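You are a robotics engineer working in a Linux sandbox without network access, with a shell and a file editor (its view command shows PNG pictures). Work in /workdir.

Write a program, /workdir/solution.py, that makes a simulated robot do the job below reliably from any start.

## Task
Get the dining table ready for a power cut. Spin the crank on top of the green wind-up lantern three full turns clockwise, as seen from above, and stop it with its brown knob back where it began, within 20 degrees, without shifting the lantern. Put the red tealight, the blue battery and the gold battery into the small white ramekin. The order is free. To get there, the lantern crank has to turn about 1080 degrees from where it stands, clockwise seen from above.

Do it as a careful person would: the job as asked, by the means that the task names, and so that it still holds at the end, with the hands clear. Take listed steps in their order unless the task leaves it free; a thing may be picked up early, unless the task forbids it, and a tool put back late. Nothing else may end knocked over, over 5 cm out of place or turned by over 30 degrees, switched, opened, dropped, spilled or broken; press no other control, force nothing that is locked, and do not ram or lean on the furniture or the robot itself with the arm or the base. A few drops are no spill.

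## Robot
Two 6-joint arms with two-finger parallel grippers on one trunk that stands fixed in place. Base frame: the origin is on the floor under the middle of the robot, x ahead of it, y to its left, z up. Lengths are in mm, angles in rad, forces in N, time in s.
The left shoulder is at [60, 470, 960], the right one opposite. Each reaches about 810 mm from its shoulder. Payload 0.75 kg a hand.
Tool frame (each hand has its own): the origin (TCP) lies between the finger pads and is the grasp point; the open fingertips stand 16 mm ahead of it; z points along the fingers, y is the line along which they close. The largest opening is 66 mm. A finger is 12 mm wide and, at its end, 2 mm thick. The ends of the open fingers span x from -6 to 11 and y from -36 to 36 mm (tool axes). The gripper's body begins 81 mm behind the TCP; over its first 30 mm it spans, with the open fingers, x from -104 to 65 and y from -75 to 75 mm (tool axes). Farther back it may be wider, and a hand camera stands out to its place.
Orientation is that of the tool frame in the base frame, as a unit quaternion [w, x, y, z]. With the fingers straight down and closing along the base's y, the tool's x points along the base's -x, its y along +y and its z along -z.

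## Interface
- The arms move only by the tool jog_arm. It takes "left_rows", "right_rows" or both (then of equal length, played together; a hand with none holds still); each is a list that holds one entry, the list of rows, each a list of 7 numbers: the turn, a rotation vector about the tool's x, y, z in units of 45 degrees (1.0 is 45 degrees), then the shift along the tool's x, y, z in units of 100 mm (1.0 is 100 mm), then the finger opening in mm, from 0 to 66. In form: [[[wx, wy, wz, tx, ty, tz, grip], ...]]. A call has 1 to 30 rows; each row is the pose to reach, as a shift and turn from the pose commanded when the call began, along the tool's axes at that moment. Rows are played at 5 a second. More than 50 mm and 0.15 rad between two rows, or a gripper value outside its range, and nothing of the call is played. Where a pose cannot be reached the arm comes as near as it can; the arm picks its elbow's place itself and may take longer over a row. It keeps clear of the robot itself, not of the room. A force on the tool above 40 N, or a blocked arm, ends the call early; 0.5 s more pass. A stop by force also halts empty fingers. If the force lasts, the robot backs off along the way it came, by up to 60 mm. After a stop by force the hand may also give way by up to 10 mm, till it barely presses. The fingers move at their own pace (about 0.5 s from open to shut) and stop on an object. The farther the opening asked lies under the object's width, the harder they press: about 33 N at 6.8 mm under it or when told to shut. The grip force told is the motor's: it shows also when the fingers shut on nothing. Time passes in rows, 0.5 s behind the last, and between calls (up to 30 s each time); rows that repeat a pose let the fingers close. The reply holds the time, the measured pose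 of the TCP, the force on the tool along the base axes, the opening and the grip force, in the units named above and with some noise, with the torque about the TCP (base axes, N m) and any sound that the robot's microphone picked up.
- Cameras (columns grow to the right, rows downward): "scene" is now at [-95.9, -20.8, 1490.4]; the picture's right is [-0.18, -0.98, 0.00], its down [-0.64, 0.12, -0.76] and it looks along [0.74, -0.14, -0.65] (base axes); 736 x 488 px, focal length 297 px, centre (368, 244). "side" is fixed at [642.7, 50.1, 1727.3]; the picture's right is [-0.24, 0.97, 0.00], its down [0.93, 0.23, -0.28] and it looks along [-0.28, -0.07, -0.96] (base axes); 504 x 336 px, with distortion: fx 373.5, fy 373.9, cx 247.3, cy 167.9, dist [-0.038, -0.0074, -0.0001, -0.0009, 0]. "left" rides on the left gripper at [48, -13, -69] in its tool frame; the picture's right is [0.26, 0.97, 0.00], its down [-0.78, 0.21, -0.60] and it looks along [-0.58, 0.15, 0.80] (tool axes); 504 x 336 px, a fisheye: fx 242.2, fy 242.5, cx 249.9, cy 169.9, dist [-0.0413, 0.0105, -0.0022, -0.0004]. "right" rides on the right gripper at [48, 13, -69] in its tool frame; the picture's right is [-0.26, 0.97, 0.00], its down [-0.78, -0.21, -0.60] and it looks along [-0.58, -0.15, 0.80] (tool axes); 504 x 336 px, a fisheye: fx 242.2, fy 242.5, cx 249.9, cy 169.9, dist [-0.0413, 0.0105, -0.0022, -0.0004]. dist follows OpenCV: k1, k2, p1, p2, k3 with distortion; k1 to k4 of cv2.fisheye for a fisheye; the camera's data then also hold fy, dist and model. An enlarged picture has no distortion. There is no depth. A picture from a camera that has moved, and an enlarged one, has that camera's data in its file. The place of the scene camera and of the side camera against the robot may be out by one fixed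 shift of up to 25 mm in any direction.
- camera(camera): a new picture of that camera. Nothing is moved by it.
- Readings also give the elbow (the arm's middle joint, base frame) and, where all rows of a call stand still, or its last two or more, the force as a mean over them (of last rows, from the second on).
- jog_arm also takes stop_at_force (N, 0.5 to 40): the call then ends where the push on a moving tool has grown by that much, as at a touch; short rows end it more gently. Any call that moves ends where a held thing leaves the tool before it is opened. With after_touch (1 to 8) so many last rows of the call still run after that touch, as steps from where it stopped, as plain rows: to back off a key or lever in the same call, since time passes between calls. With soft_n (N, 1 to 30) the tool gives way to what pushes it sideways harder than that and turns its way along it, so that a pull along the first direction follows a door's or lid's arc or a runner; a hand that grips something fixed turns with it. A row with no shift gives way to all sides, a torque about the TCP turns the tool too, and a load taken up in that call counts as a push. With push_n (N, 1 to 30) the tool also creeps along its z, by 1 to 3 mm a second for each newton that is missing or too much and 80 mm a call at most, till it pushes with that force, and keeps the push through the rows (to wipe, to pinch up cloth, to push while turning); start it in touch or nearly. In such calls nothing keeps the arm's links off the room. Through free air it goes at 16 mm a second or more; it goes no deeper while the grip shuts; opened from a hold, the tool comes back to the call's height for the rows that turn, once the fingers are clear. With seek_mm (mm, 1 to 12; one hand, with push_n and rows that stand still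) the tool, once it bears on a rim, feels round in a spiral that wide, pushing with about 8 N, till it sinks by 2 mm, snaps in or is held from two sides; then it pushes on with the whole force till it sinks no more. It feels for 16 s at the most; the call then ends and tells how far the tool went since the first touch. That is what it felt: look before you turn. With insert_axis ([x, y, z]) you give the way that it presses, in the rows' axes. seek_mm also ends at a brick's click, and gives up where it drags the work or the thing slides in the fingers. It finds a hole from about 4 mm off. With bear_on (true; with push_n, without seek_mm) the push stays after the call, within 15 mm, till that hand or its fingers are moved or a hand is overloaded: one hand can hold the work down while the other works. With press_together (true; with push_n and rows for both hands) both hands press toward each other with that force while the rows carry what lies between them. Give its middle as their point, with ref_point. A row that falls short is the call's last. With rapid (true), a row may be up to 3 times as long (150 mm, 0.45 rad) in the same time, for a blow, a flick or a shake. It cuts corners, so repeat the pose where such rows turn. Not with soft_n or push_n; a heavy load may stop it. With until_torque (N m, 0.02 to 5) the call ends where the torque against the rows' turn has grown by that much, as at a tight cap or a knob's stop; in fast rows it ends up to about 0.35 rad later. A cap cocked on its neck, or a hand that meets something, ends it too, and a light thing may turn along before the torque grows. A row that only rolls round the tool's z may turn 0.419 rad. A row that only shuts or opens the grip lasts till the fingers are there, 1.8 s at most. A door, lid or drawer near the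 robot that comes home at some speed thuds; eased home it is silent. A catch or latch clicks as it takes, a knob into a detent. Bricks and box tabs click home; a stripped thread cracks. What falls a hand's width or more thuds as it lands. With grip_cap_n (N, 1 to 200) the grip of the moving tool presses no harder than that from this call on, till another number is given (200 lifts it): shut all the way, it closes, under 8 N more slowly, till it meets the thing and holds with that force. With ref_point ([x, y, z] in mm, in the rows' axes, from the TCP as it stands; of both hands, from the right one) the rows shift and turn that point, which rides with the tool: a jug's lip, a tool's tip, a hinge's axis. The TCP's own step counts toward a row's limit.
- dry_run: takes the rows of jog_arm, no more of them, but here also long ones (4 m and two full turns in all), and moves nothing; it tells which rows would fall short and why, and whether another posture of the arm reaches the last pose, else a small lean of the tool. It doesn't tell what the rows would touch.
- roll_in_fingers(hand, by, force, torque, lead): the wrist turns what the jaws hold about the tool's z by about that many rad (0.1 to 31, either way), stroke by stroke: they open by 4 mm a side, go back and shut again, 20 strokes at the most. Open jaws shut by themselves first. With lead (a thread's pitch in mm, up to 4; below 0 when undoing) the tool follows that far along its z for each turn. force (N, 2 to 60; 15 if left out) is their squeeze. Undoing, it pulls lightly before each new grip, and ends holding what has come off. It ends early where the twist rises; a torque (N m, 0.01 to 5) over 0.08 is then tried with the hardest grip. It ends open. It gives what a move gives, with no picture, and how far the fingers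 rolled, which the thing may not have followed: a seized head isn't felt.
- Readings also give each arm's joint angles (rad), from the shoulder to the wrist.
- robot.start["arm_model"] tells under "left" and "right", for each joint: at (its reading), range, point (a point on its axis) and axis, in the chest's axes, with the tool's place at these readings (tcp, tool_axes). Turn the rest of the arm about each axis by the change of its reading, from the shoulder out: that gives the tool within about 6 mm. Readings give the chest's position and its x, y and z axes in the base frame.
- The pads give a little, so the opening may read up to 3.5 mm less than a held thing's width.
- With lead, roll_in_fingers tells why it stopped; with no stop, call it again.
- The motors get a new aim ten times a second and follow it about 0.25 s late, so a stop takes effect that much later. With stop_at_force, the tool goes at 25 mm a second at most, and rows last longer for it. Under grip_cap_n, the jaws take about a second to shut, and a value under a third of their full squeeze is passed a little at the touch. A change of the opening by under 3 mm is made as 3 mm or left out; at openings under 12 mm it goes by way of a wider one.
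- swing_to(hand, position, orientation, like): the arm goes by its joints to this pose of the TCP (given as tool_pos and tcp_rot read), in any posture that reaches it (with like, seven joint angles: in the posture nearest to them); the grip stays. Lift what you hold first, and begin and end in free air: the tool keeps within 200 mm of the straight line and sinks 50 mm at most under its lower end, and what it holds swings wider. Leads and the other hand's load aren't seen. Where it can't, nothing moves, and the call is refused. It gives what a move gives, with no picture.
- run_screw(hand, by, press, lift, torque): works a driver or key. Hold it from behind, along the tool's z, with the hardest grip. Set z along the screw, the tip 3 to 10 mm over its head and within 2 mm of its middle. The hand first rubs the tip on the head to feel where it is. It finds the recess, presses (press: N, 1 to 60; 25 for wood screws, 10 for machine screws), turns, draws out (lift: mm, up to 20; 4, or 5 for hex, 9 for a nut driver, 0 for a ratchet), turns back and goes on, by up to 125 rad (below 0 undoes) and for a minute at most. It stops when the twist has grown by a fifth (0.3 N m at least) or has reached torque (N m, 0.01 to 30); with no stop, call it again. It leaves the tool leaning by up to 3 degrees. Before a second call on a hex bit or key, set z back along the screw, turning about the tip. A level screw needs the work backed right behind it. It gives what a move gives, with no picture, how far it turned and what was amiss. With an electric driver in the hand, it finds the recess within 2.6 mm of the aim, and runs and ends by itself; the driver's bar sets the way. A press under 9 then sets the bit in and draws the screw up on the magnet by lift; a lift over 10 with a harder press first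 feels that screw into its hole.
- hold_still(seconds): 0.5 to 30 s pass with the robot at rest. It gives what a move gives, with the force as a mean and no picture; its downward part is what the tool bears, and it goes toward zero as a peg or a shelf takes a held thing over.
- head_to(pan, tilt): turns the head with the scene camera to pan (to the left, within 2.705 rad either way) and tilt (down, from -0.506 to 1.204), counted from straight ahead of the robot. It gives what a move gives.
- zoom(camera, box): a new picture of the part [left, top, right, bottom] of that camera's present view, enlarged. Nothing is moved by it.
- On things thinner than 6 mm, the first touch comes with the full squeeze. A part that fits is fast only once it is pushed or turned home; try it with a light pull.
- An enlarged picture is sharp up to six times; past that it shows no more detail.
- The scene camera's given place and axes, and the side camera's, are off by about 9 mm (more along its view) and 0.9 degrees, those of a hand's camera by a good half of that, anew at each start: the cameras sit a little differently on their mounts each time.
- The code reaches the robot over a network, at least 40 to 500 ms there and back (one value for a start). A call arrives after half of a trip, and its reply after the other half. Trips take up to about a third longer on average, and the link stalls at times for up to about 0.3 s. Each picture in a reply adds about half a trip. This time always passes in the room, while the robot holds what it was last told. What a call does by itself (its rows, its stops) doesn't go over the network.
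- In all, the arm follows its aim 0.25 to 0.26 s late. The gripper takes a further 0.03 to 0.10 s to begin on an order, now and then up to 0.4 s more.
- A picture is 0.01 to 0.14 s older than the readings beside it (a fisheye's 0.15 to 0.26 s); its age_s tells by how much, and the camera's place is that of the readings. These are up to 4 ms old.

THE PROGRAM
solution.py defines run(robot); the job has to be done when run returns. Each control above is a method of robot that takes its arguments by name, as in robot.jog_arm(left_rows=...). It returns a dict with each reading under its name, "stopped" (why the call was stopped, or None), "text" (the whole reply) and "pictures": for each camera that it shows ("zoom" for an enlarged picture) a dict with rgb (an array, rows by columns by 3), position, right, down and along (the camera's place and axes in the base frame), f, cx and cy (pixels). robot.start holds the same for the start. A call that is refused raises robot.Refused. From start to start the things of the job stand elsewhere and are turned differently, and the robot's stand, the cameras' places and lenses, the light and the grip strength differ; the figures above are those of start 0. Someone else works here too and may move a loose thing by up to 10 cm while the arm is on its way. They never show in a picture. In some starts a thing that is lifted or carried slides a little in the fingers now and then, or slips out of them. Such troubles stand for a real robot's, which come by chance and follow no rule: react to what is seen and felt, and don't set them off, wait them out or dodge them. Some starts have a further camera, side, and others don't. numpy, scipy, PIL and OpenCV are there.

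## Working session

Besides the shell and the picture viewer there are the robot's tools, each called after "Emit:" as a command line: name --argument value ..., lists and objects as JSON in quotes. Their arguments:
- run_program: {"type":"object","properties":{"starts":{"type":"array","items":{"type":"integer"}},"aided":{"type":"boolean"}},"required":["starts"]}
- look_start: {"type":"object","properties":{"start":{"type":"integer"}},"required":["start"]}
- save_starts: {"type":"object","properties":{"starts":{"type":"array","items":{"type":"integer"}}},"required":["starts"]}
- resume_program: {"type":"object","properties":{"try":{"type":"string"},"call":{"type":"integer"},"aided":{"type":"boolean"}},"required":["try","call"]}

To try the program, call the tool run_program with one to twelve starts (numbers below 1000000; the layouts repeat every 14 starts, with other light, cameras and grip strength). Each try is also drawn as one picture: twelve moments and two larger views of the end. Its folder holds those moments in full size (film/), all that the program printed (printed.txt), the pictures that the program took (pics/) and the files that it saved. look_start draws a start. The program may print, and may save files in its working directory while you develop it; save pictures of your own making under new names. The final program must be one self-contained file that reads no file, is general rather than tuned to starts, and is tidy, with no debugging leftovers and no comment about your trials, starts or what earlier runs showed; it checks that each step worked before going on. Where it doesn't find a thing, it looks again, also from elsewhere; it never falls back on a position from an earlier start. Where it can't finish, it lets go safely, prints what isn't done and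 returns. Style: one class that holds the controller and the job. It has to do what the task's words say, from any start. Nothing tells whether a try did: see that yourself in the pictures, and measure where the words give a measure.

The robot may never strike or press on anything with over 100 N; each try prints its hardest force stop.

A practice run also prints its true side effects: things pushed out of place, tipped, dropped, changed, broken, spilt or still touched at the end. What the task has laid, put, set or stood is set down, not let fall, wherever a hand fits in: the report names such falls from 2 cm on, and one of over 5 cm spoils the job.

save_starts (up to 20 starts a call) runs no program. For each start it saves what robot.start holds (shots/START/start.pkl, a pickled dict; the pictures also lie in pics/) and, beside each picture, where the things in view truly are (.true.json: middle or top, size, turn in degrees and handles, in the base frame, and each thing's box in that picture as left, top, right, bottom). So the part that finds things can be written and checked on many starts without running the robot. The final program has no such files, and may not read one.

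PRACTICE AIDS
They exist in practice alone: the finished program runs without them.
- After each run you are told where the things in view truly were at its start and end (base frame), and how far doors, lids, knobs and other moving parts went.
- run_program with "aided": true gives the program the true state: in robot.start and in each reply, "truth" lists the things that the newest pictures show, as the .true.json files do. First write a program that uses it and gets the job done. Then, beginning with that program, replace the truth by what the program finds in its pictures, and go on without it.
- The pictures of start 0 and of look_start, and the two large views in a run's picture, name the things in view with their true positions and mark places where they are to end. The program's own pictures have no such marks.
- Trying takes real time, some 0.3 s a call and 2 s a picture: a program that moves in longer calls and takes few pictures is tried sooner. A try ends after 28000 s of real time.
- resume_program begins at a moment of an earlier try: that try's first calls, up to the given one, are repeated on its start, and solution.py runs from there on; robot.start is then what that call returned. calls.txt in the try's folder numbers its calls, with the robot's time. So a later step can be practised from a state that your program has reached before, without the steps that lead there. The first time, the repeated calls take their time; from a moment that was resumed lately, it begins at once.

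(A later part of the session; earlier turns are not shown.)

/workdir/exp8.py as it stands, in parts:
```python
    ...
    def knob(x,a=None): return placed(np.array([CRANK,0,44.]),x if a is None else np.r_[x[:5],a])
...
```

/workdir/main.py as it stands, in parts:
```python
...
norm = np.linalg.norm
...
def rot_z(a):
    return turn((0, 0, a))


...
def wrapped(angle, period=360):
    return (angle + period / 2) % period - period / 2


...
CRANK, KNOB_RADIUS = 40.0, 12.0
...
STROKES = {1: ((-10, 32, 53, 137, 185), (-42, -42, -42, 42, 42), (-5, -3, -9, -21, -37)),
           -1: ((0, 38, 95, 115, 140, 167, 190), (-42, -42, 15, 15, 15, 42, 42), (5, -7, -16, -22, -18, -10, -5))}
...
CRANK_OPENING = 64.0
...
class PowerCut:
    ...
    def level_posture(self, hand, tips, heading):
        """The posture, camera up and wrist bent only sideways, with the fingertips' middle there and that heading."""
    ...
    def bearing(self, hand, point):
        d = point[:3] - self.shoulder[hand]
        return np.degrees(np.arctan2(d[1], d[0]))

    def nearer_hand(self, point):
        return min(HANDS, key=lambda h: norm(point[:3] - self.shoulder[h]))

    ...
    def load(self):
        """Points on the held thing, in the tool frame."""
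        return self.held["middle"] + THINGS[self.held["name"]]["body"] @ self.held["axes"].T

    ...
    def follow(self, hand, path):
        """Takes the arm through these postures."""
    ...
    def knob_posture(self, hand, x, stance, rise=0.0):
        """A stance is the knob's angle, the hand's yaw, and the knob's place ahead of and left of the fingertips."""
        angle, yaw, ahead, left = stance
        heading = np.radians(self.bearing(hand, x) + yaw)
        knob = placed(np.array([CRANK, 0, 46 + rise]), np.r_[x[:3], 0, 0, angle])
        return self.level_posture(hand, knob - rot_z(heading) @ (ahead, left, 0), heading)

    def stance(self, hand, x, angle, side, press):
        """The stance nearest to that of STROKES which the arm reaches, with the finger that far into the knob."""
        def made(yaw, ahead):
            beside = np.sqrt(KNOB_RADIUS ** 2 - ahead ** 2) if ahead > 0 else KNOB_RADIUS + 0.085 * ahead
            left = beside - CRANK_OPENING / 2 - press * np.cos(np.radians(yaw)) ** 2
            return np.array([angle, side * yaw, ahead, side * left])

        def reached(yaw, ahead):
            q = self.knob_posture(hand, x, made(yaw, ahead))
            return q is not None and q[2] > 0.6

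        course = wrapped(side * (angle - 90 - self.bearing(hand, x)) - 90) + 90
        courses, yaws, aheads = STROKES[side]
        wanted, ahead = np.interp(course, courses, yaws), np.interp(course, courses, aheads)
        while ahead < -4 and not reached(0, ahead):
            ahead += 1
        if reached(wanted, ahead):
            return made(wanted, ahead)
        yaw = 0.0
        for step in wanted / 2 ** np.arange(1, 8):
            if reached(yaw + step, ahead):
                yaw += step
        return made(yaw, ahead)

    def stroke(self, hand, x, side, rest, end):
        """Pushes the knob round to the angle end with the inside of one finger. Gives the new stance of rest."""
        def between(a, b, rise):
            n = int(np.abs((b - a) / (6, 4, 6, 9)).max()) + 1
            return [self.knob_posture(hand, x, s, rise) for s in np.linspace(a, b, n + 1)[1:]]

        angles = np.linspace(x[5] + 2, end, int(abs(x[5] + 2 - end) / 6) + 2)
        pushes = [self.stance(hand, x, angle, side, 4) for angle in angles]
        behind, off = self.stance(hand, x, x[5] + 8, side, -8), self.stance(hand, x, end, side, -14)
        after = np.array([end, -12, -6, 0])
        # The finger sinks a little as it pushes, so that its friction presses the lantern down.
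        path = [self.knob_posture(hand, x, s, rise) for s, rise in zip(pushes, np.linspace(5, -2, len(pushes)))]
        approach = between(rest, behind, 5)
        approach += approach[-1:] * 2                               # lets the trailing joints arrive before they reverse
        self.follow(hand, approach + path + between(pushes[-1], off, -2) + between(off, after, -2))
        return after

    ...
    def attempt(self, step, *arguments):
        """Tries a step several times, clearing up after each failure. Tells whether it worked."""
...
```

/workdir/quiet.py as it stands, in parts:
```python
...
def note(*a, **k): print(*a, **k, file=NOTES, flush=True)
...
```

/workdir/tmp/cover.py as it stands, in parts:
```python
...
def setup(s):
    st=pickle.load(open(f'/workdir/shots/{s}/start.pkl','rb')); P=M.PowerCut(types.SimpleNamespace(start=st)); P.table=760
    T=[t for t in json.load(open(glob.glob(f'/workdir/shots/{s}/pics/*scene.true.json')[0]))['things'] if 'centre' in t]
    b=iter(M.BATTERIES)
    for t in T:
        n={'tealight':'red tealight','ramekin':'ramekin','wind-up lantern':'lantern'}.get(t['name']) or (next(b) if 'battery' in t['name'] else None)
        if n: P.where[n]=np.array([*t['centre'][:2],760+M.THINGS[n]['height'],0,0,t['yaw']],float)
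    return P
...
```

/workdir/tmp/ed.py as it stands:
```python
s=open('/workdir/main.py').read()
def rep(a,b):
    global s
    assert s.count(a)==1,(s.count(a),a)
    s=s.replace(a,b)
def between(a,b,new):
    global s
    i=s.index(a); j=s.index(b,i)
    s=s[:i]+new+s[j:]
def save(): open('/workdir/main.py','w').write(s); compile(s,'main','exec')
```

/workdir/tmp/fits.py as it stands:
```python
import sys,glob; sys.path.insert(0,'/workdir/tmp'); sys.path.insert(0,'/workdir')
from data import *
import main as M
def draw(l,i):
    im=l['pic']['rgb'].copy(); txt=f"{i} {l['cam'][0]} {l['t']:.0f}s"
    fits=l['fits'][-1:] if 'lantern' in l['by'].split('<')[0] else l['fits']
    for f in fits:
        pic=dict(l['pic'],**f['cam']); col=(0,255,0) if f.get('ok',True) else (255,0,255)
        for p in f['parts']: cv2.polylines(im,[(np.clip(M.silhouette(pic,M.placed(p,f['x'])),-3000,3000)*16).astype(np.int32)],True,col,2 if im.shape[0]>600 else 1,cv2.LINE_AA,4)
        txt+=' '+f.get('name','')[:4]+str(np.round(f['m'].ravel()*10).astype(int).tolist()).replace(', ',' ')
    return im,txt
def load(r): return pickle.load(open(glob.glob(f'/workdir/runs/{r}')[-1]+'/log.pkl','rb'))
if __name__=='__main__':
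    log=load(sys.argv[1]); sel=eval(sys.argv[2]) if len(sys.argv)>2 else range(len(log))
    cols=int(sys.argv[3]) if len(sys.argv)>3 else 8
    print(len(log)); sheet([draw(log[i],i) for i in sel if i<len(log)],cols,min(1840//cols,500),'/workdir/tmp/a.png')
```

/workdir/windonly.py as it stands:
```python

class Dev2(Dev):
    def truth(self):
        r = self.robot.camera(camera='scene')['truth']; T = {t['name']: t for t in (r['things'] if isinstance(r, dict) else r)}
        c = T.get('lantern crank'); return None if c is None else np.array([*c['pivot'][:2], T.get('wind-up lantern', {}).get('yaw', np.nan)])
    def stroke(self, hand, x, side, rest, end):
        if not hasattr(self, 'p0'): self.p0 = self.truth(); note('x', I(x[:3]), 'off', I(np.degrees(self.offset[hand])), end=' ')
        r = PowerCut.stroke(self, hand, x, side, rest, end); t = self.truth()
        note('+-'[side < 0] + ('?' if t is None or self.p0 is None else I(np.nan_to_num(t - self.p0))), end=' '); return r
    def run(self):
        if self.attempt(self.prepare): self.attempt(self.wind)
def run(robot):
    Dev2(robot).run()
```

Emit:
run_program --starts '[700606]' --aided true

```text
start 700606: the program ran to its end; ended at 907 s after 385 calls; force stops 0; side effects: none; picture: runs/054_start700606/film.png
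truly, at the start (base frame, mm): lantern crank middle [622.0, -1.0, 944.0], turned to 0.0 degrees (shut 0.0, open 360.0); tealight middle [552.0, 134.0, 767.0], turned 58.0 degrees; ramekin top [474.0, 21.0, 764.0], turned -135.0 degrees; rechargeable battery middle [538.0, -98.0, 767.0], turned -96.0 degrees; rechargeable battery middle [595.0, 263.0, 767.0], turned 80.0 degrees; ramekin middle [474.0, 21.0, 783.0], turned -135.0 degrees; wind-up lantern middle [643.0, 21.0, 835.0], turned -135.0 degrees
truly, at the end (base frame, mm): lantern crank middle [608.0, -20.0, 944.0], turned to 7161.5 degrees (shut 0.0, open 360.0); tealight middle [552.0, 134.0, 767.0], turned 58.0 degrees; ramekin top [474.0, 21.0, 764.0], turned -135.0 degrees; rechargeable battery middle [538.0, -98.0, 767.0], turned -96.0 degrees; rechargeable battery middle [595.0, 263.0, 767.0], turned 80.0 degrees
truly, parts that move: lantern crank turns from 0 (shut) to 360 (open) degrees: 0 at the start, 0 to 7161.5 on the way, 7161.5 at the end; wallet flap turns from 0 (shut) to 175 (open) degrees: -0 at the start, -0 to -0 on the way, -0 at the end; salt mill top turns from 0 (shut) to 360 (open) degrees: 0 at the start, 0 to 0 on the way, 0 at the end
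solution.py:1329: RuntimeWarning: invalid value encountered in cast
  def I(v): return str(np.round(np.asarray(v, float)).astype(int).tolist()).replace(' ', '')
```

```bash
cd /workdir; cat runs/054_*/notes.txt runs/054_*/printed.txt
```

```text
table [759,756,762] [-2,3] [-1,-1] [-3,3]

 {} [643,21,-9223372036854775808]
+[1,0,0] -[0,0,0] +[0,0,0] -[-1,-1,0] +[-1,-1,0] -[-2,-2,0] +[-2,-2,0] -[-3,-3,0] +[-3,-3,0] -[-4,-3,0] +[-4,-3,0] +[-4,-3,0] +[-4,-3,0] (1075)

 {'step': 3} [639,18,-9223372036854775808]
+[0,0,0] -[-3,-2,0] +[-3,-2,0] -[-7,-4,0] +[-7,-4,0] -[-7,-4,0] +[-7,-4,0] -[-17,-11,0] +[-17,-11,0] -[-18,-11,0] +[-18,-11,0] +[-18,-11,0] (1074)

 {'top': 9, 'low': -4} [621,7,-9223372036854775808]
+[0,0,0] -[0,0,0] +[0,0,0] -[0,0,0] +[0,1,0] -[0,0,0] +[0,1,0] -[0,1,0] +[0,1,0] -[0,1,0] (1077)

 {'split': 190} [621,8,-9223372036854775808]
a[0,0,0] b[0,0,0] c[0,0,0] -[0,0,0] +[0,0,0] a[0,0,0] b[0,0,0] c[0,0,0] -[0,0,0] +[0,0,0] a[0,0,0] b[0,0,0] c[0,0,0] -[0,0,0] +[0,0,0] a[0,0,0] b[0,0,0] c[0,0,0] -[0,0,0] +[0,0,0] a[0,0,0] b[0,0,0] c[0,0,0] -[0,0,0] +[0,0,0] a[0,0,0] b[0,0,0] c[0,0,0] -[0,0,0] (1076)
solution.py:1329: RuntimeWarning: invalid value encountered in cast
  def I(v): return str(np.round(np.asarray(v, float)).astype(int).tolist()).replace(' ', '')
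```

```bash
cd /workdir; cat > windvar.py <<'E'

from scipy.ndimage import gaussian_filter1d
VARIANTS = [dict(), dict(top=9, low=-4), dict(smooth=1), dict(smooth=1, top=9, low=-4), dict(step=9), dict(snap=1), dict(safe=6, smooth=1)]
TURNS, ROUNDS, FAR = 7, 5, 742
class Dev2(Dev):
    n = 0; V = {}
    def truth(self):
        r = self.robot.camera(camera='scene')['truth']; T = {t['name']: t for t in (r['things'] if isinstance(r, dict) else r)}
        c = T.get('lantern crank'); return None if c is None else np.array(c['pivot'][:2])
    def stance(self, hand, x, angle, side, press):
        V = self.V; limit = np.arccos(np.cos(0.6) - max(FAR - norm(x[:2] - self.shoulder[hand][:2]), 0) / 157)
        def made(yaw, ahead):
            beside = np.sqrt(KNOB_RADIUS ** 2 - ahead ** 2) if ahead > 0 else KNOB_RADIUS + 0.085 * ahead
            left = beside - CRANK_OPENING / 2 - press * np.cos(np.radians(yaw)) ** 2
            return np.array([angle, side * yaw, ahead, side * left])
        def reached(yaw, ahead):
            q = self.knob_posture(hand, x, made(yaw, ahead))
            return q is not None and q[2] > limit
        course = wrapped(side * (angle - 90 - self.bearing(hand, x)) - 90) + 90
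        courses, yaws, aheads = STROKES[side]; safe = V.get('safe', 0)
        wanted, ahead = np.interp(course, courses, yaws), np.interp(course, courses, aheads)
        while ahead < -4 and not reached(safe, ahead): ahead += 0.25 if 'smooth' in V else 1
        yaw = wanted
        if not reached(wanted, ahead):
            yaw = safe
            for step in (wanted - safe) / 2 ** np.arange(1, 8):
                if reached(yaw + step, ahead): yaw += step
        if 'snap' in V and -6 < yaw < 8: yaw = 8
        return made(yaw, ahead)
    def stroke(self, hand, x, side, rest, end):
        full = side < 0 and x[5] - end > 120
        V = self.V = VARIANTS[self.n % len(VARIANTS)] if full else {}
        def between(a, b, rise):
            n = int(np.abs((b - a) / (6, 4, 6, 9)).max()) + 1
            return [self.knob_posture(hand, x, s, rise) for s in np.linspace(a, b, n + 1)[1:]]
        top, low = V.get('top', 5), V.get('low', -2)
        angles = np.linspace(x[5] + 2, end, int(abs(x[5] + 2 - end) / V.get('step', 6)) + 2)
        pushes = np.array([self.stance(hand, x, angle, side, 4) for angle in angles])
        if 'smooth' in V: pushes[2:-2, 1:] = gaussian_filter1d(pushes[:, 1:], 1.0, axis=0, mode='nearest')[2:-2]
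        behind, off = self.stance(hand, x, x[5] + 8, side, -8), self.stance(hand, x, end, side, -14)
        after = np.array([end, -12, -6, 0])
        path = [self.knob_posture(hand, x, s, rise) for s, rise in zip(pushes, np.linspace(top, low, len(pushes)))]
        approach = between(rest, behind, top); approach += approach[-1:] * 2
        tail = between(pushes[-1], off, low) + between(off, after, low)
        a = self.truth() if full else None
        self.follow(hand, approach + path + tail)
        if full:
            b = self.truth(); note(self.n % len(VARIANTS), None if a is None or b is None else b - a, end=' '); self.n += 1
        return after
    def run(self):
        global WINDING
        WINDING = 360.0 * TURNS
        if self.attempt(self.prepare):
            for _ in range(ROUNDS):
                self.knob = None; note('\n', self.truth(), end=' '); self.attempt(self.wind)
def run(robot):
    Dev2(robot).run()
E
cat main.py quiet.py windvar.py > solution.py; python -c "
import numpy as np
print(np.hypot(648-60,22-470), np.hypot(644-60,29-470))"
```

```text
739.2212118168688 731.8039354909209
```

Emit:
run_program --starts '[700606,910060]' --aided true

```text
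start 700606: the program ran to its end; ended at 1488 s after 607 calls; force stops 0; side effects: lantern was pushed out of place; picture: runs/055_start700606/film.png
truly, at the start (base frame, mm): lantern crank middle [622.0, -1.0, 944.0], turned to 0.0 degrees (shut 0.0, open 360.0); tealight middle [552.0, 134.0, 767.0], turned 58.0 degrees; ramekin top [474.0, 21.0, 764.0], turned -135.0 degrees; rechargeable battery middle [538.0, -98.0, 767.0], turned -96.0 degrees; rechargeable battery middle [595.0, 263.0, 767.0], turned 80.0 degrees; ramekin middle [474.0, 21.0, 783.0], turned -135.0 degrees; wind-up lantern middle [643.0, 21.0, 835.0], turned -135.0 degrees
truly, at the end (base frame, mm): lantern crank middle [529.0, -75.0, 944.0], turned to 12416.3 degrees (shut 0.0, open 360.0); tealight middle [552.0, 134.0, 767.0], turned 58.0 degrees; ramekin top [474.0, 21.0, 764.0], turned -135.0 degrees; rechargeable battery middle [507.0, -106.0, 767.0], turned -47.0 degrees; rechargeable battery middle [595.0, 263.0, 767.0], turned 80.0 degrees
truly, parts that move: lantern crank turns from 0 (shut) to 360 (open) degrees: 0 at the start, 0 to 12416.3 on the way, 12416.3 at the end; wallet flap turns from 0 (shut) to 175 (open) degrees: -0 at the start, -0 to -0 on the way, -0 at the end; salt mill top turns from 0 (shut) to 360 (open) degrees: 0 at the start, 0 to 0 on the way, 0 at the end
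Trouble: the knob didn't follow the finger
Trouble: the crank is short of its three turns
Trouble: the knob didn't follow the finger

start 910060: the program ran to its end; ended at 1679 s after 667 calls; force stops 0; side effects: lantern was pushed out of place; picture: runs/055_start910060/film.png
truly, at the start (base frame, mm): lantern crank middle [622.0, -1.0, 944.0], turned to 0.0 degrees (shut 0.0, open 360.0); tealight middle [552.0, 134.0, 767.0], turned 58.0 degrees; ramekin top [474.0, 21.0, 764.0], turned -135.0 degrees; rechargeable battery middle [538.0, -98.0, 767.0], turned -96.0 degrees; rechargeable battery middle [595.0, 263.0, 767.0], turned 80.0 degrees; ramekin middle [474.0, 21.0, 783.0], turned -135.0 degrees; wind-up lantern middle [643.0, 21.0, 835.0], turned -135.0 degrees
truly, at the end (base frame, mm): lantern crank middle [615.0, -36.0, 944.0], turned to 12555.5 degrees (shut 0.0, open 360.0); tealight middle [552.0, 134.0, 767.0], turned 58.0 degrees; ramekin top [474.0, 21.0, 764.0], turned -135.0 degrees; rechargeable battery middle [538.0, -98.0, 767.0], turned -96.0 degrees; rechargeable battery middle [595.0, 263.0, 767.0], turned 80.0 degrees
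truly, parts that move: lantern crank turns from 0 (shut) to 360 (open) degrees: 0 at the start, 0 to 12555.5 on the way, 12555.5 at the end; wallet flap turns from 0 (shut) to 175 (open) degrees: -0 at the start, -0 to -0 on the way, -0 at the end; salt mill top turns from 0 (shut) to 360 (open) degrees: 0 at the start, 0 to 0 on the way, 0 at the end
Trouble: the left arm stopped: out of reach
Trouble: the knob didn't follow the finger
Trouble: the right arm stopped: out of reach
Trouble: the right arm stopped: out of reach
Trouble: the right arm stopped: out of reach
Trouble: the right arm stopped: out of reach
```

```bash
cd /workdir; cat runs/055_*/notes.txt runs/055_*/printed.txt
```

```text
table [760,756,763] [-2,2] [-1,-1] [-3,3]

 [643.  21.] 0 [-1. -2.] 1 [0. 0.] 2 [ 0. -1.] 3 [-1. -1.] 4 [ 0. -2.] 5 [-3. -2.] 6 [-6. -5.] (1078)

 [632.  10.] 0 [-1. -2.] 1 [-1. -1.] 2 [ 0. -1.] 3 [-1. -1.] 4 [-2. -2.] 5 [-2. -2.] 6 [-1. -1.] (1074)

 [624.   2.] 0 [-1. -2.] 1 [-2. -1.] 2 [-1. -1.] 3 [-2. -2.] 4 [-1. -2.] 5 [-3. -1.] 6 [-2. -2.] (1082)

 [612.  -8.] 0 [ 3. -4.] 1 [ 2. -2.] 2 [ 4. -5.] 3 [ 4. -7.] 4 [ 3. -3.] 5 [  8. -21.] 6 [ 5. -8.] (1090)

 [609. -57.] 0 [ 2. -2.] 1 [ 3. -3.] 2 [ 2. -1.] 3 [ 1. -2.] 4 [ 2. -2.] 5 [ 6. -8.] 6 [ 4. -6.] (1080)
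table [760,760,759] [-2,2] [-1,1] [2,1]

 [643.  21.] 0 [-1. -3.] 1 [ 0. -1.] 2 [-1. -1.] 3 [0. 0.] 4 [-3. -3.] 5 [-11.  -9.] 6 [ 1. -1.] (1081)

 [626.   2.] 0 [ 0. -1.] 1 [ 1. -1.] 2 [0. 0.] 3 [0. 0.] 4 [ 0. -1.] 5 [ 1. -1.] 6 [ 2. -2.] (1074)

 [630.  -4.] 0 [0. 0.] 1 [0. 0.] 2 [0. 0.] 3 [1. 0.] 4 [0. 0.] 5 [ 0. -1.] (1081)

 [631.  -6.] 6 [1. 0.] 0 [ 1. -1.] 1 [ 0. -1.] 2 [1. 0.] 3 [1. 0.] 4 [ 0. -1.] (1085)

 [633.  -9.] 5 [ 1. -1.] 6 [ 2. -3.] 0 [0. 0.] 1 [ 0. -1.] 2 [0. 0.] 3 [ 1. -1.] 4 [0. 0.] (1084)
Trouble: the knob didn't follow the finger
Trouble: the crank is short of its three turns
Trouble: the knob didn't follow the finger
Trouble: the left arm stopped: out of reach
Trouble: the knob didn't follow the finger
Trouble: the right arm stopped: out of reach
Trouble: the right arm stopped: out of reach
Trouble: the right arm stopped: out of reach
Trouble: the right arm stopped: out of reach
```

```bash
cd /workdir/runs/055_start910060; ls; grep -n -i "reach" calls.txt | cut -c1-420 | head; sed -n 1,3p calls.txt | cut -c1-300; cd ../../tmp; python -c "
from cover import *
P=setup(4); print(P.links); st=P.robot.start; print(st['arm_model']['left']['range'])
for s in range(14):
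    P=setup(s); x=P.where.get('lantern')
    if x is not None: h=P.nearer_hand(x); print(s,x[:2],h,round(np.linalg.norm(x[:2]-P.shoulder[h][:2])),end='; ')
"
```

```text
calls.txt
film
film.png
notes.txt
pics
printed.txt
solution.py
1 1.2 s hold_still
2 2.2 s swing_to
3 5.2 s jog_arm
[305.8 300.  199.7]
[[-3.05433, 3.05433], [-1.81514, 1.22173], [0.0, 0.0], [0.03491, 3.10669], [-3.05433, 3.05433], [-1.8326, 2.19911], [-3.05433, 3.05433]]
0 [608. -85.] right 670; 1 [608. -14.] right 713; 2 [608. -14.] right 713; 3 [573. -49.] right 664; 4 [643.  21.] left 736; 5 [573.  21.] left 682; 6 [573. -49.] right 664; 7 [573.  21.] left 682; 8 [573. -49.] right 664; 9 [608.  57.] left 686; 10 [608. -85.] right 670; 11 [608. -14.] right 713; 12 [608. -85.] right 670; 13 [608. -14.] right 713; 
```

```bash
cd /workdir/tmp; cat > t46.py <<'E'
from cover import *
np.set_printoptions(precision=2,suppress=True,linewidth=220)
P=setup(4)
for lan in ((608,-14),(643,21),(648,22),(633,-4),(679,57),(679,-14)):
    x=np.array([*lan,906,0,0,0.]); h=P.nearer_hand(x); b=P.bearing(h,x); print(lan,h,round(b),round(np.linalg.norm(x[:2]-P.shoulder[h][:2])),end=' ')
    for yaw,back,up in ((15, 110, 85), (35, 50, 90), (-35, 50, 90)):
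        heading=np.radians(b+yaw); tips=x[:3]+M.rot_z(heading)@(-back,0,up); q=P.level_posture(h,tips,heading); print(None if q is None else round(q[2],2),end=' ')
    for ph in (0,90,135,180,225,270):
      for rest in ((15,-10,0),(-12,-6,0)):
        q=P.knob_posture(h,x,np.array([b+180-ph,*rest]),45); print(ph,None if q is None else round(q[2],2),end=' ')
    print()
E
python t46.py; cut -d' ' -f1,2,4 ../runs/055_start910060/calls.txt | awk '$3=="swing_to"{printf "%s:%s ",$1,$2}'
```

```text
(608, -14) right 40 713 1.51 1.03 1.03 0 1.2 0 1.23 90 1.0 90 1.0 135 0.82 135 0.84 180 0.73 180 0.78 225 0.79 225 0.87 270 0.96 270 1.03 
(643, 21) left -38 736 1.42 0.89 0.89 0 1.08 0 1.12 90 0.86 90 0.87 135 0.66 135 0.68 180 0.53 180 0.6 225 0.61 225 0.71 270 0.82 270 0.9 
(648, 22) left -37 739 1.4 0.86 0.86 0 1.06 0 1.1 90 0.84 90 0.84 135 0.63 135 0.65 180 0.49 180 0.57 225 0.58 225 0.68 270 0.79 270 0.88 
(633, -4) right 39 739 1.41 0.87 0.87 0 1.07 0 1.1 90 0.84 90 0.85 135 0.63 135 0.65 180 0.5 180 0.57 225 0.59 225 0.69 270 0.8 270 0.88 
(679, 57) left -34 744 1.38 0.83 0.83 0 1.04 0 1.07 90 0.81 90 0.81 135 0.58 135 0.61 180 0.44 180 0.52 225 0.53 225 0.64 270 0.76 270 0.85 
(679, -14) right 36 769 1.27 0.63 0.63 0 0.89 0 0.94 90 0.62 90 0.62 135 0.26 135 0.31 180 None 180 None 225 0.11 225 0.38 270 0.55 270 0.67 
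2:2.2 5:7.5 89:179.5 91:181.8 147:324.8 149:327.1 330:803.2 332:805.6 456:1131.7 458:1134.2 483:1195.3 485:1197.7 580:1445.1 582:1447.4 
```

```bash
cd /workdir; python - <<'E'
s=open('windvar.py').read()
s=s.replace("VARIANTS = [dict(), dict(top=9, low=-4), dict(smooth=1), dict(smooth=1, top=9, low=-4), dict(step=9), dict(snap=1), dict(safe=6, smooth=1)]",
"""VARIANTS = [dict(), dict(lim=0.48), dict(lim=0.48, top=8, low=-3), dict(lim=0.42),
            dict(lim=0.48, table=((0, 38, 95, 115, 140, 167, 190), (-42, -42, 15, 15, 15, 42, 42), (5, -3, -13, -19, -18, -10, -5))),
            dict(lim=0.48, table=((0, 50, 107, 115, 140, 167, 190), (-42, -42, 15, 15, 15, 42, 42), (5, -6, -17, -19, -18, -10, -5))),
            dict(table=((0, 38, 95, 115, 140, 167, 190), (-42, -42, 15, 15, 15, 42, 42), (5, -1, -9, -14, -14, -10, -5)))]""")
s=s.replace("7, 5, 742","7, 4, 739")
s=s.replace("V = self.V; limit = np.arccos(np.cos(0.6) - max(FAR - norm(x[:2] - self.shoulder[hand][:2]), 0) / 157)",
"V = self.V; limit = lambda yaw: np.arccos(np.cos(np.interp(abs(yaw), (15, 42), (V.get('lim', 0.6), 0.6))) - max(FAR - norm(x[:2] - self.shoulder[hand][:2]), 0) / 157)")
s=s.replace("q[2] > limit","q[2] > limit(yaw)").replace("aheads = STROKES[side];","aheads = V.get('table', STROKES[side]);")
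open('windvar.py','w').write(s)
E
cat main.py quiet.py windvar.py > solution.py
```

```text
(no output)
```

Emit:
run_program --starts '[700606,910060]' --aided true

```text
start 700606: the program ran to its end; ended at 1046 s after 409 calls; force stops 0; side effects: none; picture: runs/056_start700606/film.png
truly, at the start (base frame, mm): lantern crank middle [622.0, -1.0, 944.0], turned to 0.0 degrees (shut 0.0, open 360.0); tealight middle [552.0, 134.0, 767.0], turned 58.0 degrees; ramekin top [474.0, 21.0, 764.0], turned -135.0 degrees; rechargeable battery middle [538.0, -98.0, 767.0], turned -96.0 degrees; rechargeable battery middle [595.0, 263.0, 767.0], turned 80.0 degrees; ramekin middle [474.0, 21.0, 783.0], turned -135.0 degrees; wind-up lantern middle [643.0, 21.0, 835.0], turned -135.0 degrees
truly, at the end (base frame, mm): lantern crank middle [622.0, -11.0, 944.0], turned to 10049.2 degrees (shut 0.0, open 360.0); tealight middle [552.0, 134.0, 767.0], turned 58.0 degrees; ramekin top [474.0, 21.0, 764.0], turned -135.0 degrees; rechargeable battery middle [538.0, -98.0, 767.0], turned -96.0 degrees; rechargeable battery middle [595.0, 263.0, 767.0], turned 80.0 degrees
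truly, parts that move: lantern crank turns from 0 (shut) to 360 (open) degrees: 0 at the start, 0 to 10049.2 on the way, 10049.2 at the end; wallet flap turns from 0 (shut) to 175 (open) degrees: -0 at the start, -0 to -0 on the way, -0 at the end; salt mill top turns from 0 (shut) to 360 (open) degrees: 0 at the start, 0 to 0 on the way, 0 at the end

start 910060: the program ran to its end; ended at 1075 s after 407 calls; force stops 0; side effects: none; picture: runs/056_start910060/film.png
truly, at the start (base frame, mm): lantern crank middle [622.0, -1.0, 944.0], turned to 0.0 degrees (shut 0.0, open 360.0); tealight middle [552.0, 134.0, 767.0], turned 58.0 degrees; ramekin top [474.0, 21.0, 764.0], turned -135.0 degrees; rechargeable battery middle [538.0, -98.0, 767.0], turned -96.0 degrees; rechargeable battery middle [595.0, 263.0, 767.0], turned 80.0 degrees; ramekin middle [474.0, 21.0, 783.0], turned -135.0 degrees; wind-up lantern middle [643.0, 21.0, 835.0], turned -135.0 degrees
truly, at the end (base frame, mm): lantern crank middle [610.0, -15.0, 944.0], turned to 10031.9 degrees (shut 0.0, open 360.0); tealight middle [552.0, 134.0, 767.0], turned 58.0 degrees; ramekin top [474.0, 21.0, 764.0], turned -135.0 degrees; rechargeable battery middle [538.0, -98.0, 767.0], turned -96.0 degrees; rechargeable battery middle [595.0, 263.0, 767.0], turned 80.0 degrees
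truly, parts that move: lantern crank turns from 0 (shut) to 360 (open) degrees: 0 at the start, 0 to 10031.9 on the way, 10031.9 at the end; salt mill top turns from 0 (shut) to 360 (open) degrees: 0 at the start, 0 to 0 on the way, 0 at the end; wallet flap turns from 0 (shut) to 175 (open) degrees: -0 at the start, -0 to -0 on the way, -0 at the end
```

```bash
cd /workdir; cat runs/056_*/notes.txt
```

```text
table [759,756,762] [-2,3] [-1,-1] [-3,3]

 [643.  21.] 0 [-2. -1.] 1 [0. 0.] 2 [0. 0.] 3 [0. 0.] 4 [ 0. -1.] 5 [0. 0.] 6 [0. 0.] (1078)

 [642.  19.] 0 [-1. -1.] 1 [0. 0.] 2 [0. 0.] 3 [0. 0.] 4 [0. 0.] 5 [0. 0.] 6 [0. 0.] (1077)

 [641.  18.] 0 [-1. -2.] 1 [0. 0.] 2 [0. 0.] 3 [0. 0.] 4 [-1.  0.] 5 [ 0. -1.] 6 [ 1. -1.] (1078)

 [640.  16.] 0 [-1. -1.] 1 [ 0. -1.] 2 [ 0. -1.] 3 [ 0. -1.] 4 [ 0. -1.] 5 [0. 0.] 6 [0. 0.] (1077)
table [760,760,761] [-2,3] [-1,1] [2,1]

 [643.  21.] 0 [-1. -2.] 1 [0. 0.] 2 [-1.  0.] 3 [0. 0.] 4 [0. 0.] 5 [0. 0.] 6 [0. 0.] (1079)

 [641.  19.] 0 [-1. -1.] 1 [0. 0.] 2 [-1.  0.] 3 [ 0. -1.] 4 [-1.  0.] 5 [0. 0.] 6 [-1. -1.] (1076)

 [636.  18.] 0 [-1. -3.] 1 [ 0. -1.] 2 [0. 0.] 3 [-1.  0.] 4 [0. 0.] 5 [0. 0.] 6 [-1. -1.] (1075)

 [632.  15.] 0 [-3. -2.] 1 [0. 0.] 2 [-1. -1.] 3 [ 0. -1.] 4 [-1. -1.] 5 [ 0. -1.] 6 [-1. -2.] (1075)
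```

```bash
cd /workdir/tmp; python - <<'E'
from ed import *
rep("""        approach += approach[-1:] * 2                               # lets the trailing joints arrive before they reverse
""","""        approach += approach[-1:] * 2                               # lets the joints arrive before they reverse
""")
rep("""            return q is not None and q[2] > 0.6
""","""            return q is not None and q[2] > np.interp(abs(yaw), (15, 42), (0.45, 0.6))
""")
rep('''        """The stance nearest to that of STROKES which the arm reaches, with the finger that far into the knob."""
''','''        """The stance nearest to that of STROKES which the arm reaches, with the finger that far into the knob.
        The elbow stays bent, the more so the more the wrist is, or the joints' friction would read as a knock."""
''')
save()
E
cd ..; awk 'length>120' main.py; cat main.py quiet.py windonly.py > solution.py
```

```text
(no output)
```

Emit:
run_program --starts '[700606,910060,910102,910116,910130,910144,910001,910002,910011,910013]' --aided true

```text
start 700606: the program ran to its end; ended at 189 s after 95 calls; force stops 0; side effects: none; picture: runs/057_start700606/film.png
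truly, at the start (base frame, mm): lantern crank middle [622.0, -1.0, 944.0], turned to 0.0 degrees (shut 0.0, open 360.0); tealight middle [552.0, 134.0, 767.0], turned 58.0 degrees; ramekin top [474.0, 21.0, 764.0], turned -135.0 degrees; rechargeable battery middle [538.0, -98.0, 767.0], turned -96.0 degrees; rechargeable battery middle [595.0, 263.0, 767.0], turned 80.0 degrees; ramekin middle [474.0, 21.0, 783.0], turned -135.0 degrees; wind-up lantern middle [643.0, 21.0, 835.0], turned -135.0 degrees
truly, at the end (base frame, mm): lantern crank middle [623.0, -2.0, 944.0], turned to 1076.2 degrees (shut 0.0, open 360.0); tealight middle [552.0, 134.0, 767.0], turned 58.0 degrees; ramekin top [474.0, 21.0, 764.0], turned -135.0 degrees; rechargeable battery middle [538.0, -98.0, 767.0], turned -96.0 degrees; rechargeable battery middle [595.0, 263.0, 767.0], turned 80.0 degrees
truly, parts that move: lantern crank turns from 0 (shut) to 360 (open) degrees: 0 at the start, 0 to 1076.2 on the way, 1076.2 at the end; wallet flap turns from 0 (shut) to 175 (open) degrees: -0 at the start, -0 to -0 on the way, -0 at the end; salt mill top turns from 0 (shut) to 360 (open) degrees: 0 at the start, 0 to 0 on the way, 0 at the end

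start 910060: the program ran to its end; ended at 217 s after 102 calls; force stops 0; side effects: none; picture: runs/057_start910060/film.png
truly, at the start (base frame, mm): lantern crank middle [622.0, -1.0, 944.0], turned to 0.0 degrees (shut 0.0, open 360.0); tealight middle [552.0, 134.0, 767.0], turned 58.0 degrees; ramekin top [474.0, 21.0, 764.0], turned -135.0 degrees; rechargeable battery middle [538.0, -98.0, 767.0], turned -96.0 degrees; rechargeable battery middle [595.0, 263.0, 767.0], turned 80.0 degrees; ramekin middle [474.0, 21.0, 783.0], turned -135.0 degrees; wind-up lantern middle [643.0, 21.0, 835.0], turned -135.0 degrees
truly, at the end (base frame, mm): lantern crank middle [622.0, -2.0, 944.0], turned to 1076.2 degrees (shut 0.0, open 360.0); tealight middle [552.0, 134.0, 767.0], turned 58.0 degrees; ramekin top [474.0, 21.0, 764.0], turned -135.0 degrees; rechargeable battery middle [538.0, -98.0, 767.0], turned -96.0 degrees; rechargeable battery middle [595.0, 263.0, 767.0], turned 80.0 degrees
truly, parts that move: lantern crank turns from 0 (shut) to 360 (open) degrees: 0 at the start, 0 to 1076.2 on the way, 1076.2 at the end; wallet flap turns from 0 (shut) to 175 (open) degrees: -0 at the start, -0 to -0 on the way, -0 at the end; salt mill top turns from 0 (shut) to 360 (open) degrees: 0 at the start, 0 to 0 on the way, 0 at the end

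start 910102: the program ran to its end; ended at 182 s after 94 calls; force stops 0; side effects: none; picture: runs/057_start910102/film.png
truly, at the start (base frame, mm): lantern crank middle [622.0, -1.0, 944.0], turned to 0.0 degrees (shut 0.0, open 360.0); tealight middle [552.0, 134.0, 767.0], turned 58.0 degrees; ramekin top [474.0, 21.0, 764.0], turned -135.0 degrees; rechargeable battery middle [538.0, -98.0, 767.0], turned -96.0 degrees; rechargeable battery middle [595.0, 263.0, 767.0], turned 80.0 degrees; ramekin middle [474.0, 21.0, 783.0], turned -135.0 degrees; wind-up lantern middle [643.0, 21.0, 835.0], turned -135.0 degrees
truly, at the end (base frame, mm): lantern crank middle [623.0, -3.0, 944.0], turned to 1072.5 degrees (shut 0.0, open 360.0); tealight middle [552.0, 134.0, 767.0], turned 58.0 degrees; ramekin top [474.0, 21.0, 764.0], turned -135.0 degrees; rechargeable battery middle [538.0, -98.0, 767.0], turned -96.0 degrees; rechargeable battery middle [595.0, 263.0, 767.0], turned 80.0 degrees
truly, parts that move: lantern crank turns from 0 (shut) to 360 (open) degrees: 0 at the start, 0 to 1072.5 on the way, 1072.5 at the end; wallet flap turns from 0 (shut) to 175 (open) degrees: -0 at the start, -0 to -0 on the way, -0 at the end; salt mill top turns from 0 (shut) to 360 (open) degrees: 0 at the start, 0 to 0 on the way, 0 at the end

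start 910116: the program ran to its end; ended at 172 s after 95 calls; force stops 0; side effects: none; picture: runs/057_start910116/film.png
truly, at the start (base frame, mm): lantern crank middle [622.0, -1.0, 944.0], turned to 0.0 degrees (shut 0.0, open 360.0); tealight middle [552.0, 134.0, 767.0], turned 58.0 degrees; ramekin top [474.0, 21.0, 764.0], turned -135.0 degrees; rechargeable battery middle [538.0, -98.0, 767.0], turned -96.0 degrees; rechargeable battery middle [595.0, 263.0, 767.0], turned 80.0 degrees; ramekin middle [474.0, 21.0, 783.0], turned -135.0 degrees; wind-up lantern middle [643.0, 21.0, 835.0], turned -135.0 degrees
truly, at the end (base frame, mm): lantern crank middle [620.0, 1.0, 944.0], turned to 1083.1 degrees (shut 0.0, open 360.0); tealight middle [552.0, 134.0, 767.0], turned 58.0 degrees; ramekin top [474.0, 21.0, 764.0], turned -135.0 degrees; rechargeable battery middle [538.0, -98.0, 767.0], turned -96.0 degrees; rechargeable battery middle [595.0, 263.0, 767.0], turned 80.0 degrees
truly, parts that move: lantern crank turns from 0 (shut) to 360 (open) degrees: 0 at the start, 0 to 1083.1 on the way, 1083.1 at the end; wallet flap turns from 0 (shut) to 175 (open) degrees: -0 at the start, -0 to -0 on the way, -0 at the end; salt mill top turns from 0 (shut) to 360 (open) degrees: 0 at the start, 0 to 0 on the way, 0 at the end

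start 910130: the program ran to its end; ended at 179 s after 94 calls; force stops 0; side effects: none; picture: runs/057_start910130/film.png
truly, at the start (base frame, mm): lantern crank middle [622.0, -1.0, 944.0], turned to 0.0 degrees (shut 0.0, open 360.0); tealight middle [552.0, 134.0, 767.0], turned 58.0 degrees; ramekin top [474.0, 21.0, 764.0], turned -135.0 degrees; rechargeable battery middle [538.0, -98.0, 767.0], turned -96.0 degrees; rechargeable battery middle [595.0, 263.0, 767.0], turned 80.0 degrees; ramekin middle [474.0, 21.0, 783.0], turned -135.0 degrees; wind-up lantern middle [643.0, 21.0, 835.0], turned -135.0 degrees
truly, at the end (base frame, mm): lantern crank middle [620.0, 0.0, 944.0], turned to 1081.9 degrees (shut 0.0, open 360.0); tealight middle [552.0, 134.0, 767.0], turned 58.0 degrees; ramekin top [474.0, 21.0, 764.0], turned -135.0 degrees; rechargeable battery middle [538.0, -98.0, 767.0], turned -96.0 degrees; rechargeable battery middle [595.0, 263.0, 767.0], turned 80.0 degrees
truly, parts that move: lantern crank turns from 0 (shut) to 360 (open) degrees: 0 at the start, 0 to 1081.9 on the way, 1081.9 at the end; wallet flap turns from 0 (shut) to 175 (open) degrees: -0 at the start, -0 to -0 on the way, -0 at the end; salt mill top turns from 0 (shut) to 360 (open) degrees: 0 at the start, 0 to 0 on the way, 0 at the end

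start 910144: the program ran to its end; ended at 188 s after 94 calls; force stops 0; side effects: none; picture: runs/057_start910144/film.png
truly, at the start (base frame, mm): lantern crank middle [622.0, -1.0, 944.0], turned to 0.0 degrees (shut 0.0, open 360.0); tealight middle [552.0, 134.0, 767.0], turned 58.0 degrees; ramekin top [474.0, 21.0, 764.0], turned -135.0 degrees; rechargeable battery middle [538.0, -98.0, 767.0], turned -96.0 degrees; rechargeable battery middle [595.0, 263.0, 767.0], turned 80.0 degrees; ramekin middle [474.0, 21.0, 783.0], turned -135.0 degrees; wind-up lantern middle [643.0, 21.0, 835.0], turned -135.0 degrees
truly, at the end (base frame, mm): lantern crank middle [622.0, -1.0, 944.0], turned to 1077.9 degrees (shut 0.0, open 360.0); tealight middle [552.0, 134.0, 767.0], turned 58.0 degrees; ramekin top [474.0, 21.0, 764.0], turned -135.0 degrees; rechargeable battery middle [538.0, -98.0, 767.0], turned -96.0 degrees; rechargeable battery middle [595.0, 263.0, 767.0], turned 80.0 degrees
truly, parts that move: lantern crank turns from 0 (shut) to 360 (open) degrees: 0 at the start, 0 to 1077.9 on the way, 1077.9 at the end; wallet flap turns from 0 (shut) to 175 (open) degrees: -0 at the start, -0 to -0 on the way, -0 at the end; salt mill top turns from 0 (shut) to 360 (open) degrees: 0 at the start, 0 to 0 on the way, 0 at the end

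start 910001: the program ran to its end; ended at 213 s after 99 calls; force stops 0; side effects: none; picture: runs/057_start910001/film.png
truly, at the start (base frame, mm): lantern crank middle [586.0, -36.0, 944.0], turned to 0.0 degrees (shut 0.0, open 360.0); tealight middle [648.0, 117.0, 767.0], turned 156.0 degrees; ramekin top [438.0, -14.0, 764.0], turned -135.0 degrees; rechargeable battery middle [534.0, -118.0, 767.0], turned -74.0 degrees; rechargeable battery middle [424.0, 67.0, 767.0], turned 54.0 degrees; ramekin middle [438.0, -14.0, 783.0], turned -135.0 degrees; wind-up lantern middle [608.0, -14.0, 835.0], turned -135.0 degrees
truly, at the end (base frame, mm): lantern crank middle [589.0, -39.0, 944.0], turned to 1072.8 degrees (shut 0.0, open 360.0); tealight middle [648.0, 117.0, 767.0], turned 156.0 degrees; ramekin top [438.0, -14.0, 764.0], turned -135.0 degrees; rechargeable battery middle [534.0, -118.0, 767.0], turned -74.0 degrees; rechargeable battery middle [424.0, 67.0, 767.0], turned 54.0 degrees
truly, parts that move: lantern crank turns from 0 (shut) to 360 (open) degrees: 0 at the start, 0 to 1072.8 on the way, 1072.8 at the end; wallet flap turns from 0 (shut) to 175 (open) degrees: -0 at the start, -0 to -0 on the way, -0 at the end; salt mill top turns from 0 (shut) to 360 (open) degrees: 0 at the start, 0 to 0 on the way, 0 at the end

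start 910002: the program ran to its end; ended at 189 s after 103 calls; force stops 0; side effects: none; picture: runs/057_start910002/film.png
truly, at the start (base frame, mm): lantern crank middle [586.0, -36.0, 944.0], turned to 0.0 degrees (shut 0.0, open 360.0); tealight middle [650.0, 275.0, 767.0], turned 149.0 degrees; ramekin top [438.0, -14.0, 764.0], turned -135.0 degrees; rechargeable battery middle [617.0, -240.0, 767.0], turned 154.0 degrees; rechargeable battery middle [545.0, 81.0, 767.0], turned -158.0 degrees; ramekin middle [438.0, -14.0, 783.0], turned -135.0 degrees; wind-up lantern middle [608.0, -14.0, 835.0], turned -135.0 degrees
truly, at the end (base frame, mm): lantern crank middle [587.0, -38.0, 944.0], turned to 1076.8 degrees (shut 0.0, open 360.0); tealight middle [650.0, 275.0, 767.0], turned 149.0 degrees; ramekin top [438.0, -14.0, 764.0], turned -135.0 degrees; rechargeable battery middle [617.0, -240.0, 767.0], turned 154.0 degrees; rechargeable battery middle [545.0, 81.0, 767.0], turned -158.0 degrees
truly, parts that move: lantern crank turns from 0 (shut) to 360 (open) degrees: 0 at the start, 0 to 1076.8 on the way, 1076.8 at the end; wallet flap turns from 0 (shut) to 175 (open) degrees: -0 at the start, -0 to -0 on the way, -0 at the end; salt mill top turns from 0 (shut) to 360 (open) degrees: 0 at the start, 0 to 0 on the way, 0 at the end

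start 910011: the program ran to its end; ended at 189 s after 103 calls; force stops 0; side effects: none; picture: runs/057_start910011/film.png
truly, at the start (base frame, mm): lantern crank middle [586.0, -36.0, 944.0], turned to 0.0 degrees (shut 0.0, open 360.0); tealight middle [537.0, 152.0, 767.0], turned 61.0 degrees; ramekin top [438.0, -14.0, 764.0], turned -135.0 degrees; rechargeable battery middle [540.0, -173.0, 767.0], turned 108.0 degrees; rechargeable battery middle [554.0, 87.0, 767.0], turned -161.0 degrees; ramekin middle [438.0, -14.0, 783.0], turned -135.0 degrees; wind-up lantern middle [608.0, -14.0, 835.0], turned -135.0 degrees
truly, at the end (base frame, mm): lantern crank middle [584.0, -35.0, 944.0], turned to 1083.5 degrees (shut 0.0, open 360.0); tealight middle [537.0, 152.0, 767.0], turned 61.0 degrees; ramekin top [438.0, -14.0, 764.0], turned -135.0 degrees; rechargeable battery middle [540.0, -173.0, 767.0], turned 108.0 degrees; rechargeable battery middle [554.0, 87.0, 767.0], turned -161.0 degrees
truly, parts that move: lantern crank turns from 0 (shut) to 360 (open) degrees: 0 at the start, 0 to 1083.5 on the way, 1083.5 at the end; wallet flap turns from 0 (shut) to 175 (open) degrees: -0 at the start, -0 to -0 on the way, -0 at the end; salt mill top turns from 0 (shut) to 360 (open) degrees: 0 at the start, 0 to 0 on the way, 0 at the end

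start 910013: the program ran to its end; ended at 188 s after 103 calls; force stops 0; side effects: none; picture: runs/057_start910013/film.png
truly, at the start (base frame, mm): lantern crank middle [586.0, -36.0, 944.0], turned to 0.0 degrees (shut 0.0, open 360.0); tealight middle [679.0, 204.0, 767.0], turned -90.0 degrees; ramekin top [438.0, -14.0, 764.0], turned -135.0 degrees; rechargeable battery middle [574.0, -218.0, 767.0], turned -80.0 degrees; rechargeable battery middle [453.0, 95.0, 767.0], turned -69.0 degrees; ramekin middle [438.0, -14.0, 783.0], turned -135.0 degrees; wind-up lantern middle [608.0, -14.0, 835.0], turned -135.0 degrees
truly, at the end (base frame, mm): lantern crank middle [586.0, -36.0, 944.0], turned to 1079.6 degrees (shut 0.0, open 360.0); tealight middle [679.0, 204.0, 767.0], turned -90.0 degrees; ramekin top [438.0, -14.0, 764.0], turned -135.0 degrees; rechargeable battery middle [574.0, -218.0, 767.0], turned -80.0 degrees; rechargeable battery middle [453.0, 95.0, 767.0], turned -69.0 degrees
truly, parts that move: lantern crank turns from 0 (shut) to 360 (open) degrees: 0 at the start, 0 to 1079.6 on the way, 1079.6 at the end; wallet flap turns from 0 (shut) to 175 (open) degrees: -0 at the start, -0 to -0 on the way, -0 at the end; salt mill top turns from 0 (shut) to 360 (open) degrees: 0 at the start, 0 to 0 on the way, 0 at the end
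```

```bash
cd /workdir; for d in runs/057_*; do echo ${d#*start} $(tail -n +2 $d/notes.txt); done
```

```text
700606 x [648,22,905] off [0,1,-1,1,2,0] +[1,0,0] -[0,0,0] +[0,0,0] -[0,0,0] +[0,0,-1] -[0,0,-1] (1077)
910001 x [604,-10,906] off [0,0,0,1,1,0] +[0,0,0] -[0,-1,-1] +[0,-1,-1] -[0,-1,-1] +[0,-1,-1] -[0,-1,-1] +[0,-1,-1] (1075)
910002 x [611,-17,906] off [0,1,-1,-1,1,0] +[0,0,0] -[0,0,0] +[0,0,0] -[0,-1,-1] +[0,-1,-1] -[0,-1,-1] +[0,-1,-1] +[0,-1,-1] (1080)
910011 x [607,-14,903] off [0,0,0,-1,0,2] +[0,0,0] -[0,0,0] +[0,0,0] -[0,-1,-1] +[0,-1,-1] -[0,-1,-1] +[0,-1,-1] +[0,-1,-1] (1086)
910013 x [617,-14,907] off [0,0,0,0,-2,-1] +[0,0,0] -[0,0,0] +[0,0,0] -[0,-1,-1] +[0,-1,-1] -[0,-1,-1] +[0,-1,-1] +[0,-1,-1] (1082)
910060 x [645,28,906] off [0,0,0,2,1,0] +[0,0,0] -[0,0,0] +[0,0,-1] -[0,0,-1] +[0,0,-1] -[0,0,-1] +[0,0,-1] +[0,0,-1] (1079)
910102 x [645,28,906] off [0,0,0,2,1,0] +[0,0,0] -[0,0,0] +[0,0,-1] -[0,0,-1] +[0,0,-1] -[-1,0,-2] (1074)
910116 x [643,26,904] off [0,0,0,1,1,0] +[0,0,0] -[0,0,0] +[0,0,0] -[0,0,0] +[0,0,0] -[0,0,-1] (1085)
910130 x [643,28,905] off [0,0,0,1,1,0] +[0,0,0] -[0,0,0] +[0,0,0] -[0,0,0] +[0,0,0] -[0,0,-1] (1083)
910144 x [645,27,904] off [0,0,0,1,1,0] +[0,0,0] -[0,0,0] +[0,0,0] -[0,0,0] +[0,0,0] -[0,0,-1] (1081)
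```

```bash
cd /workdir/tmp; cat > t47.py <<'E'
import json,glob,numpy as np
for s in range(14):
    T={}
    for f in glob.glob(f'/workdir/shots/{s}/pics/*.true.json'):
        for t in json.load(open(f))['things']:
            T[(t['name'],tuple(t.get('centre',t.get('top',[0]))))]=t
    if s==0: print(sorted({k[0] for k in T})); print(json.load(open(f)).keys())
    print(s,[(t['name'][:9],t.get('centre')) for t in T.values() if 'centre' in t and not any(w in t['name'] for w in ('lantern','ramekin','battery'))])
E
python t47.py | cut -c1-400
```

```text
['lantern crank', 'ramekin', 'rechargeable battery', 'tealight', 'wind-up lantern']
dict_keys(['time_s', 'things'])
0 [('tealight', [647.0, 199.0, 767.0])]
1 [('tealight', [648.0, 117.0, 767.0])]
2 [('tealight', [650.0, 275.0, 767.0])]
3 [('tealight', [533.0, 188.0, 767.0])]
4 [('tealight', [552.0, 134.0, 767.0])]
5 [('tealight', [489.0, 113.0, 767.0])]
6 [('tealight', [597.0, 109.0, 767.0])]
7 [('tealight', [581.0, 153.0, 767.0])]
8 [('tealight', [525.0, 94.0, 767.0])]
9 [('tealight', [595.0, 235.0, 767.0])]
10 [('tealight', [609.0, 131.0, 767.0])]
11 [('tealight', [537.0, 152.0, 767.0])]
12 [('tealight', [549.0, 120.0, 767.0])]
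13 [('tealight', [679.0, 204.0, 767.0])]
```

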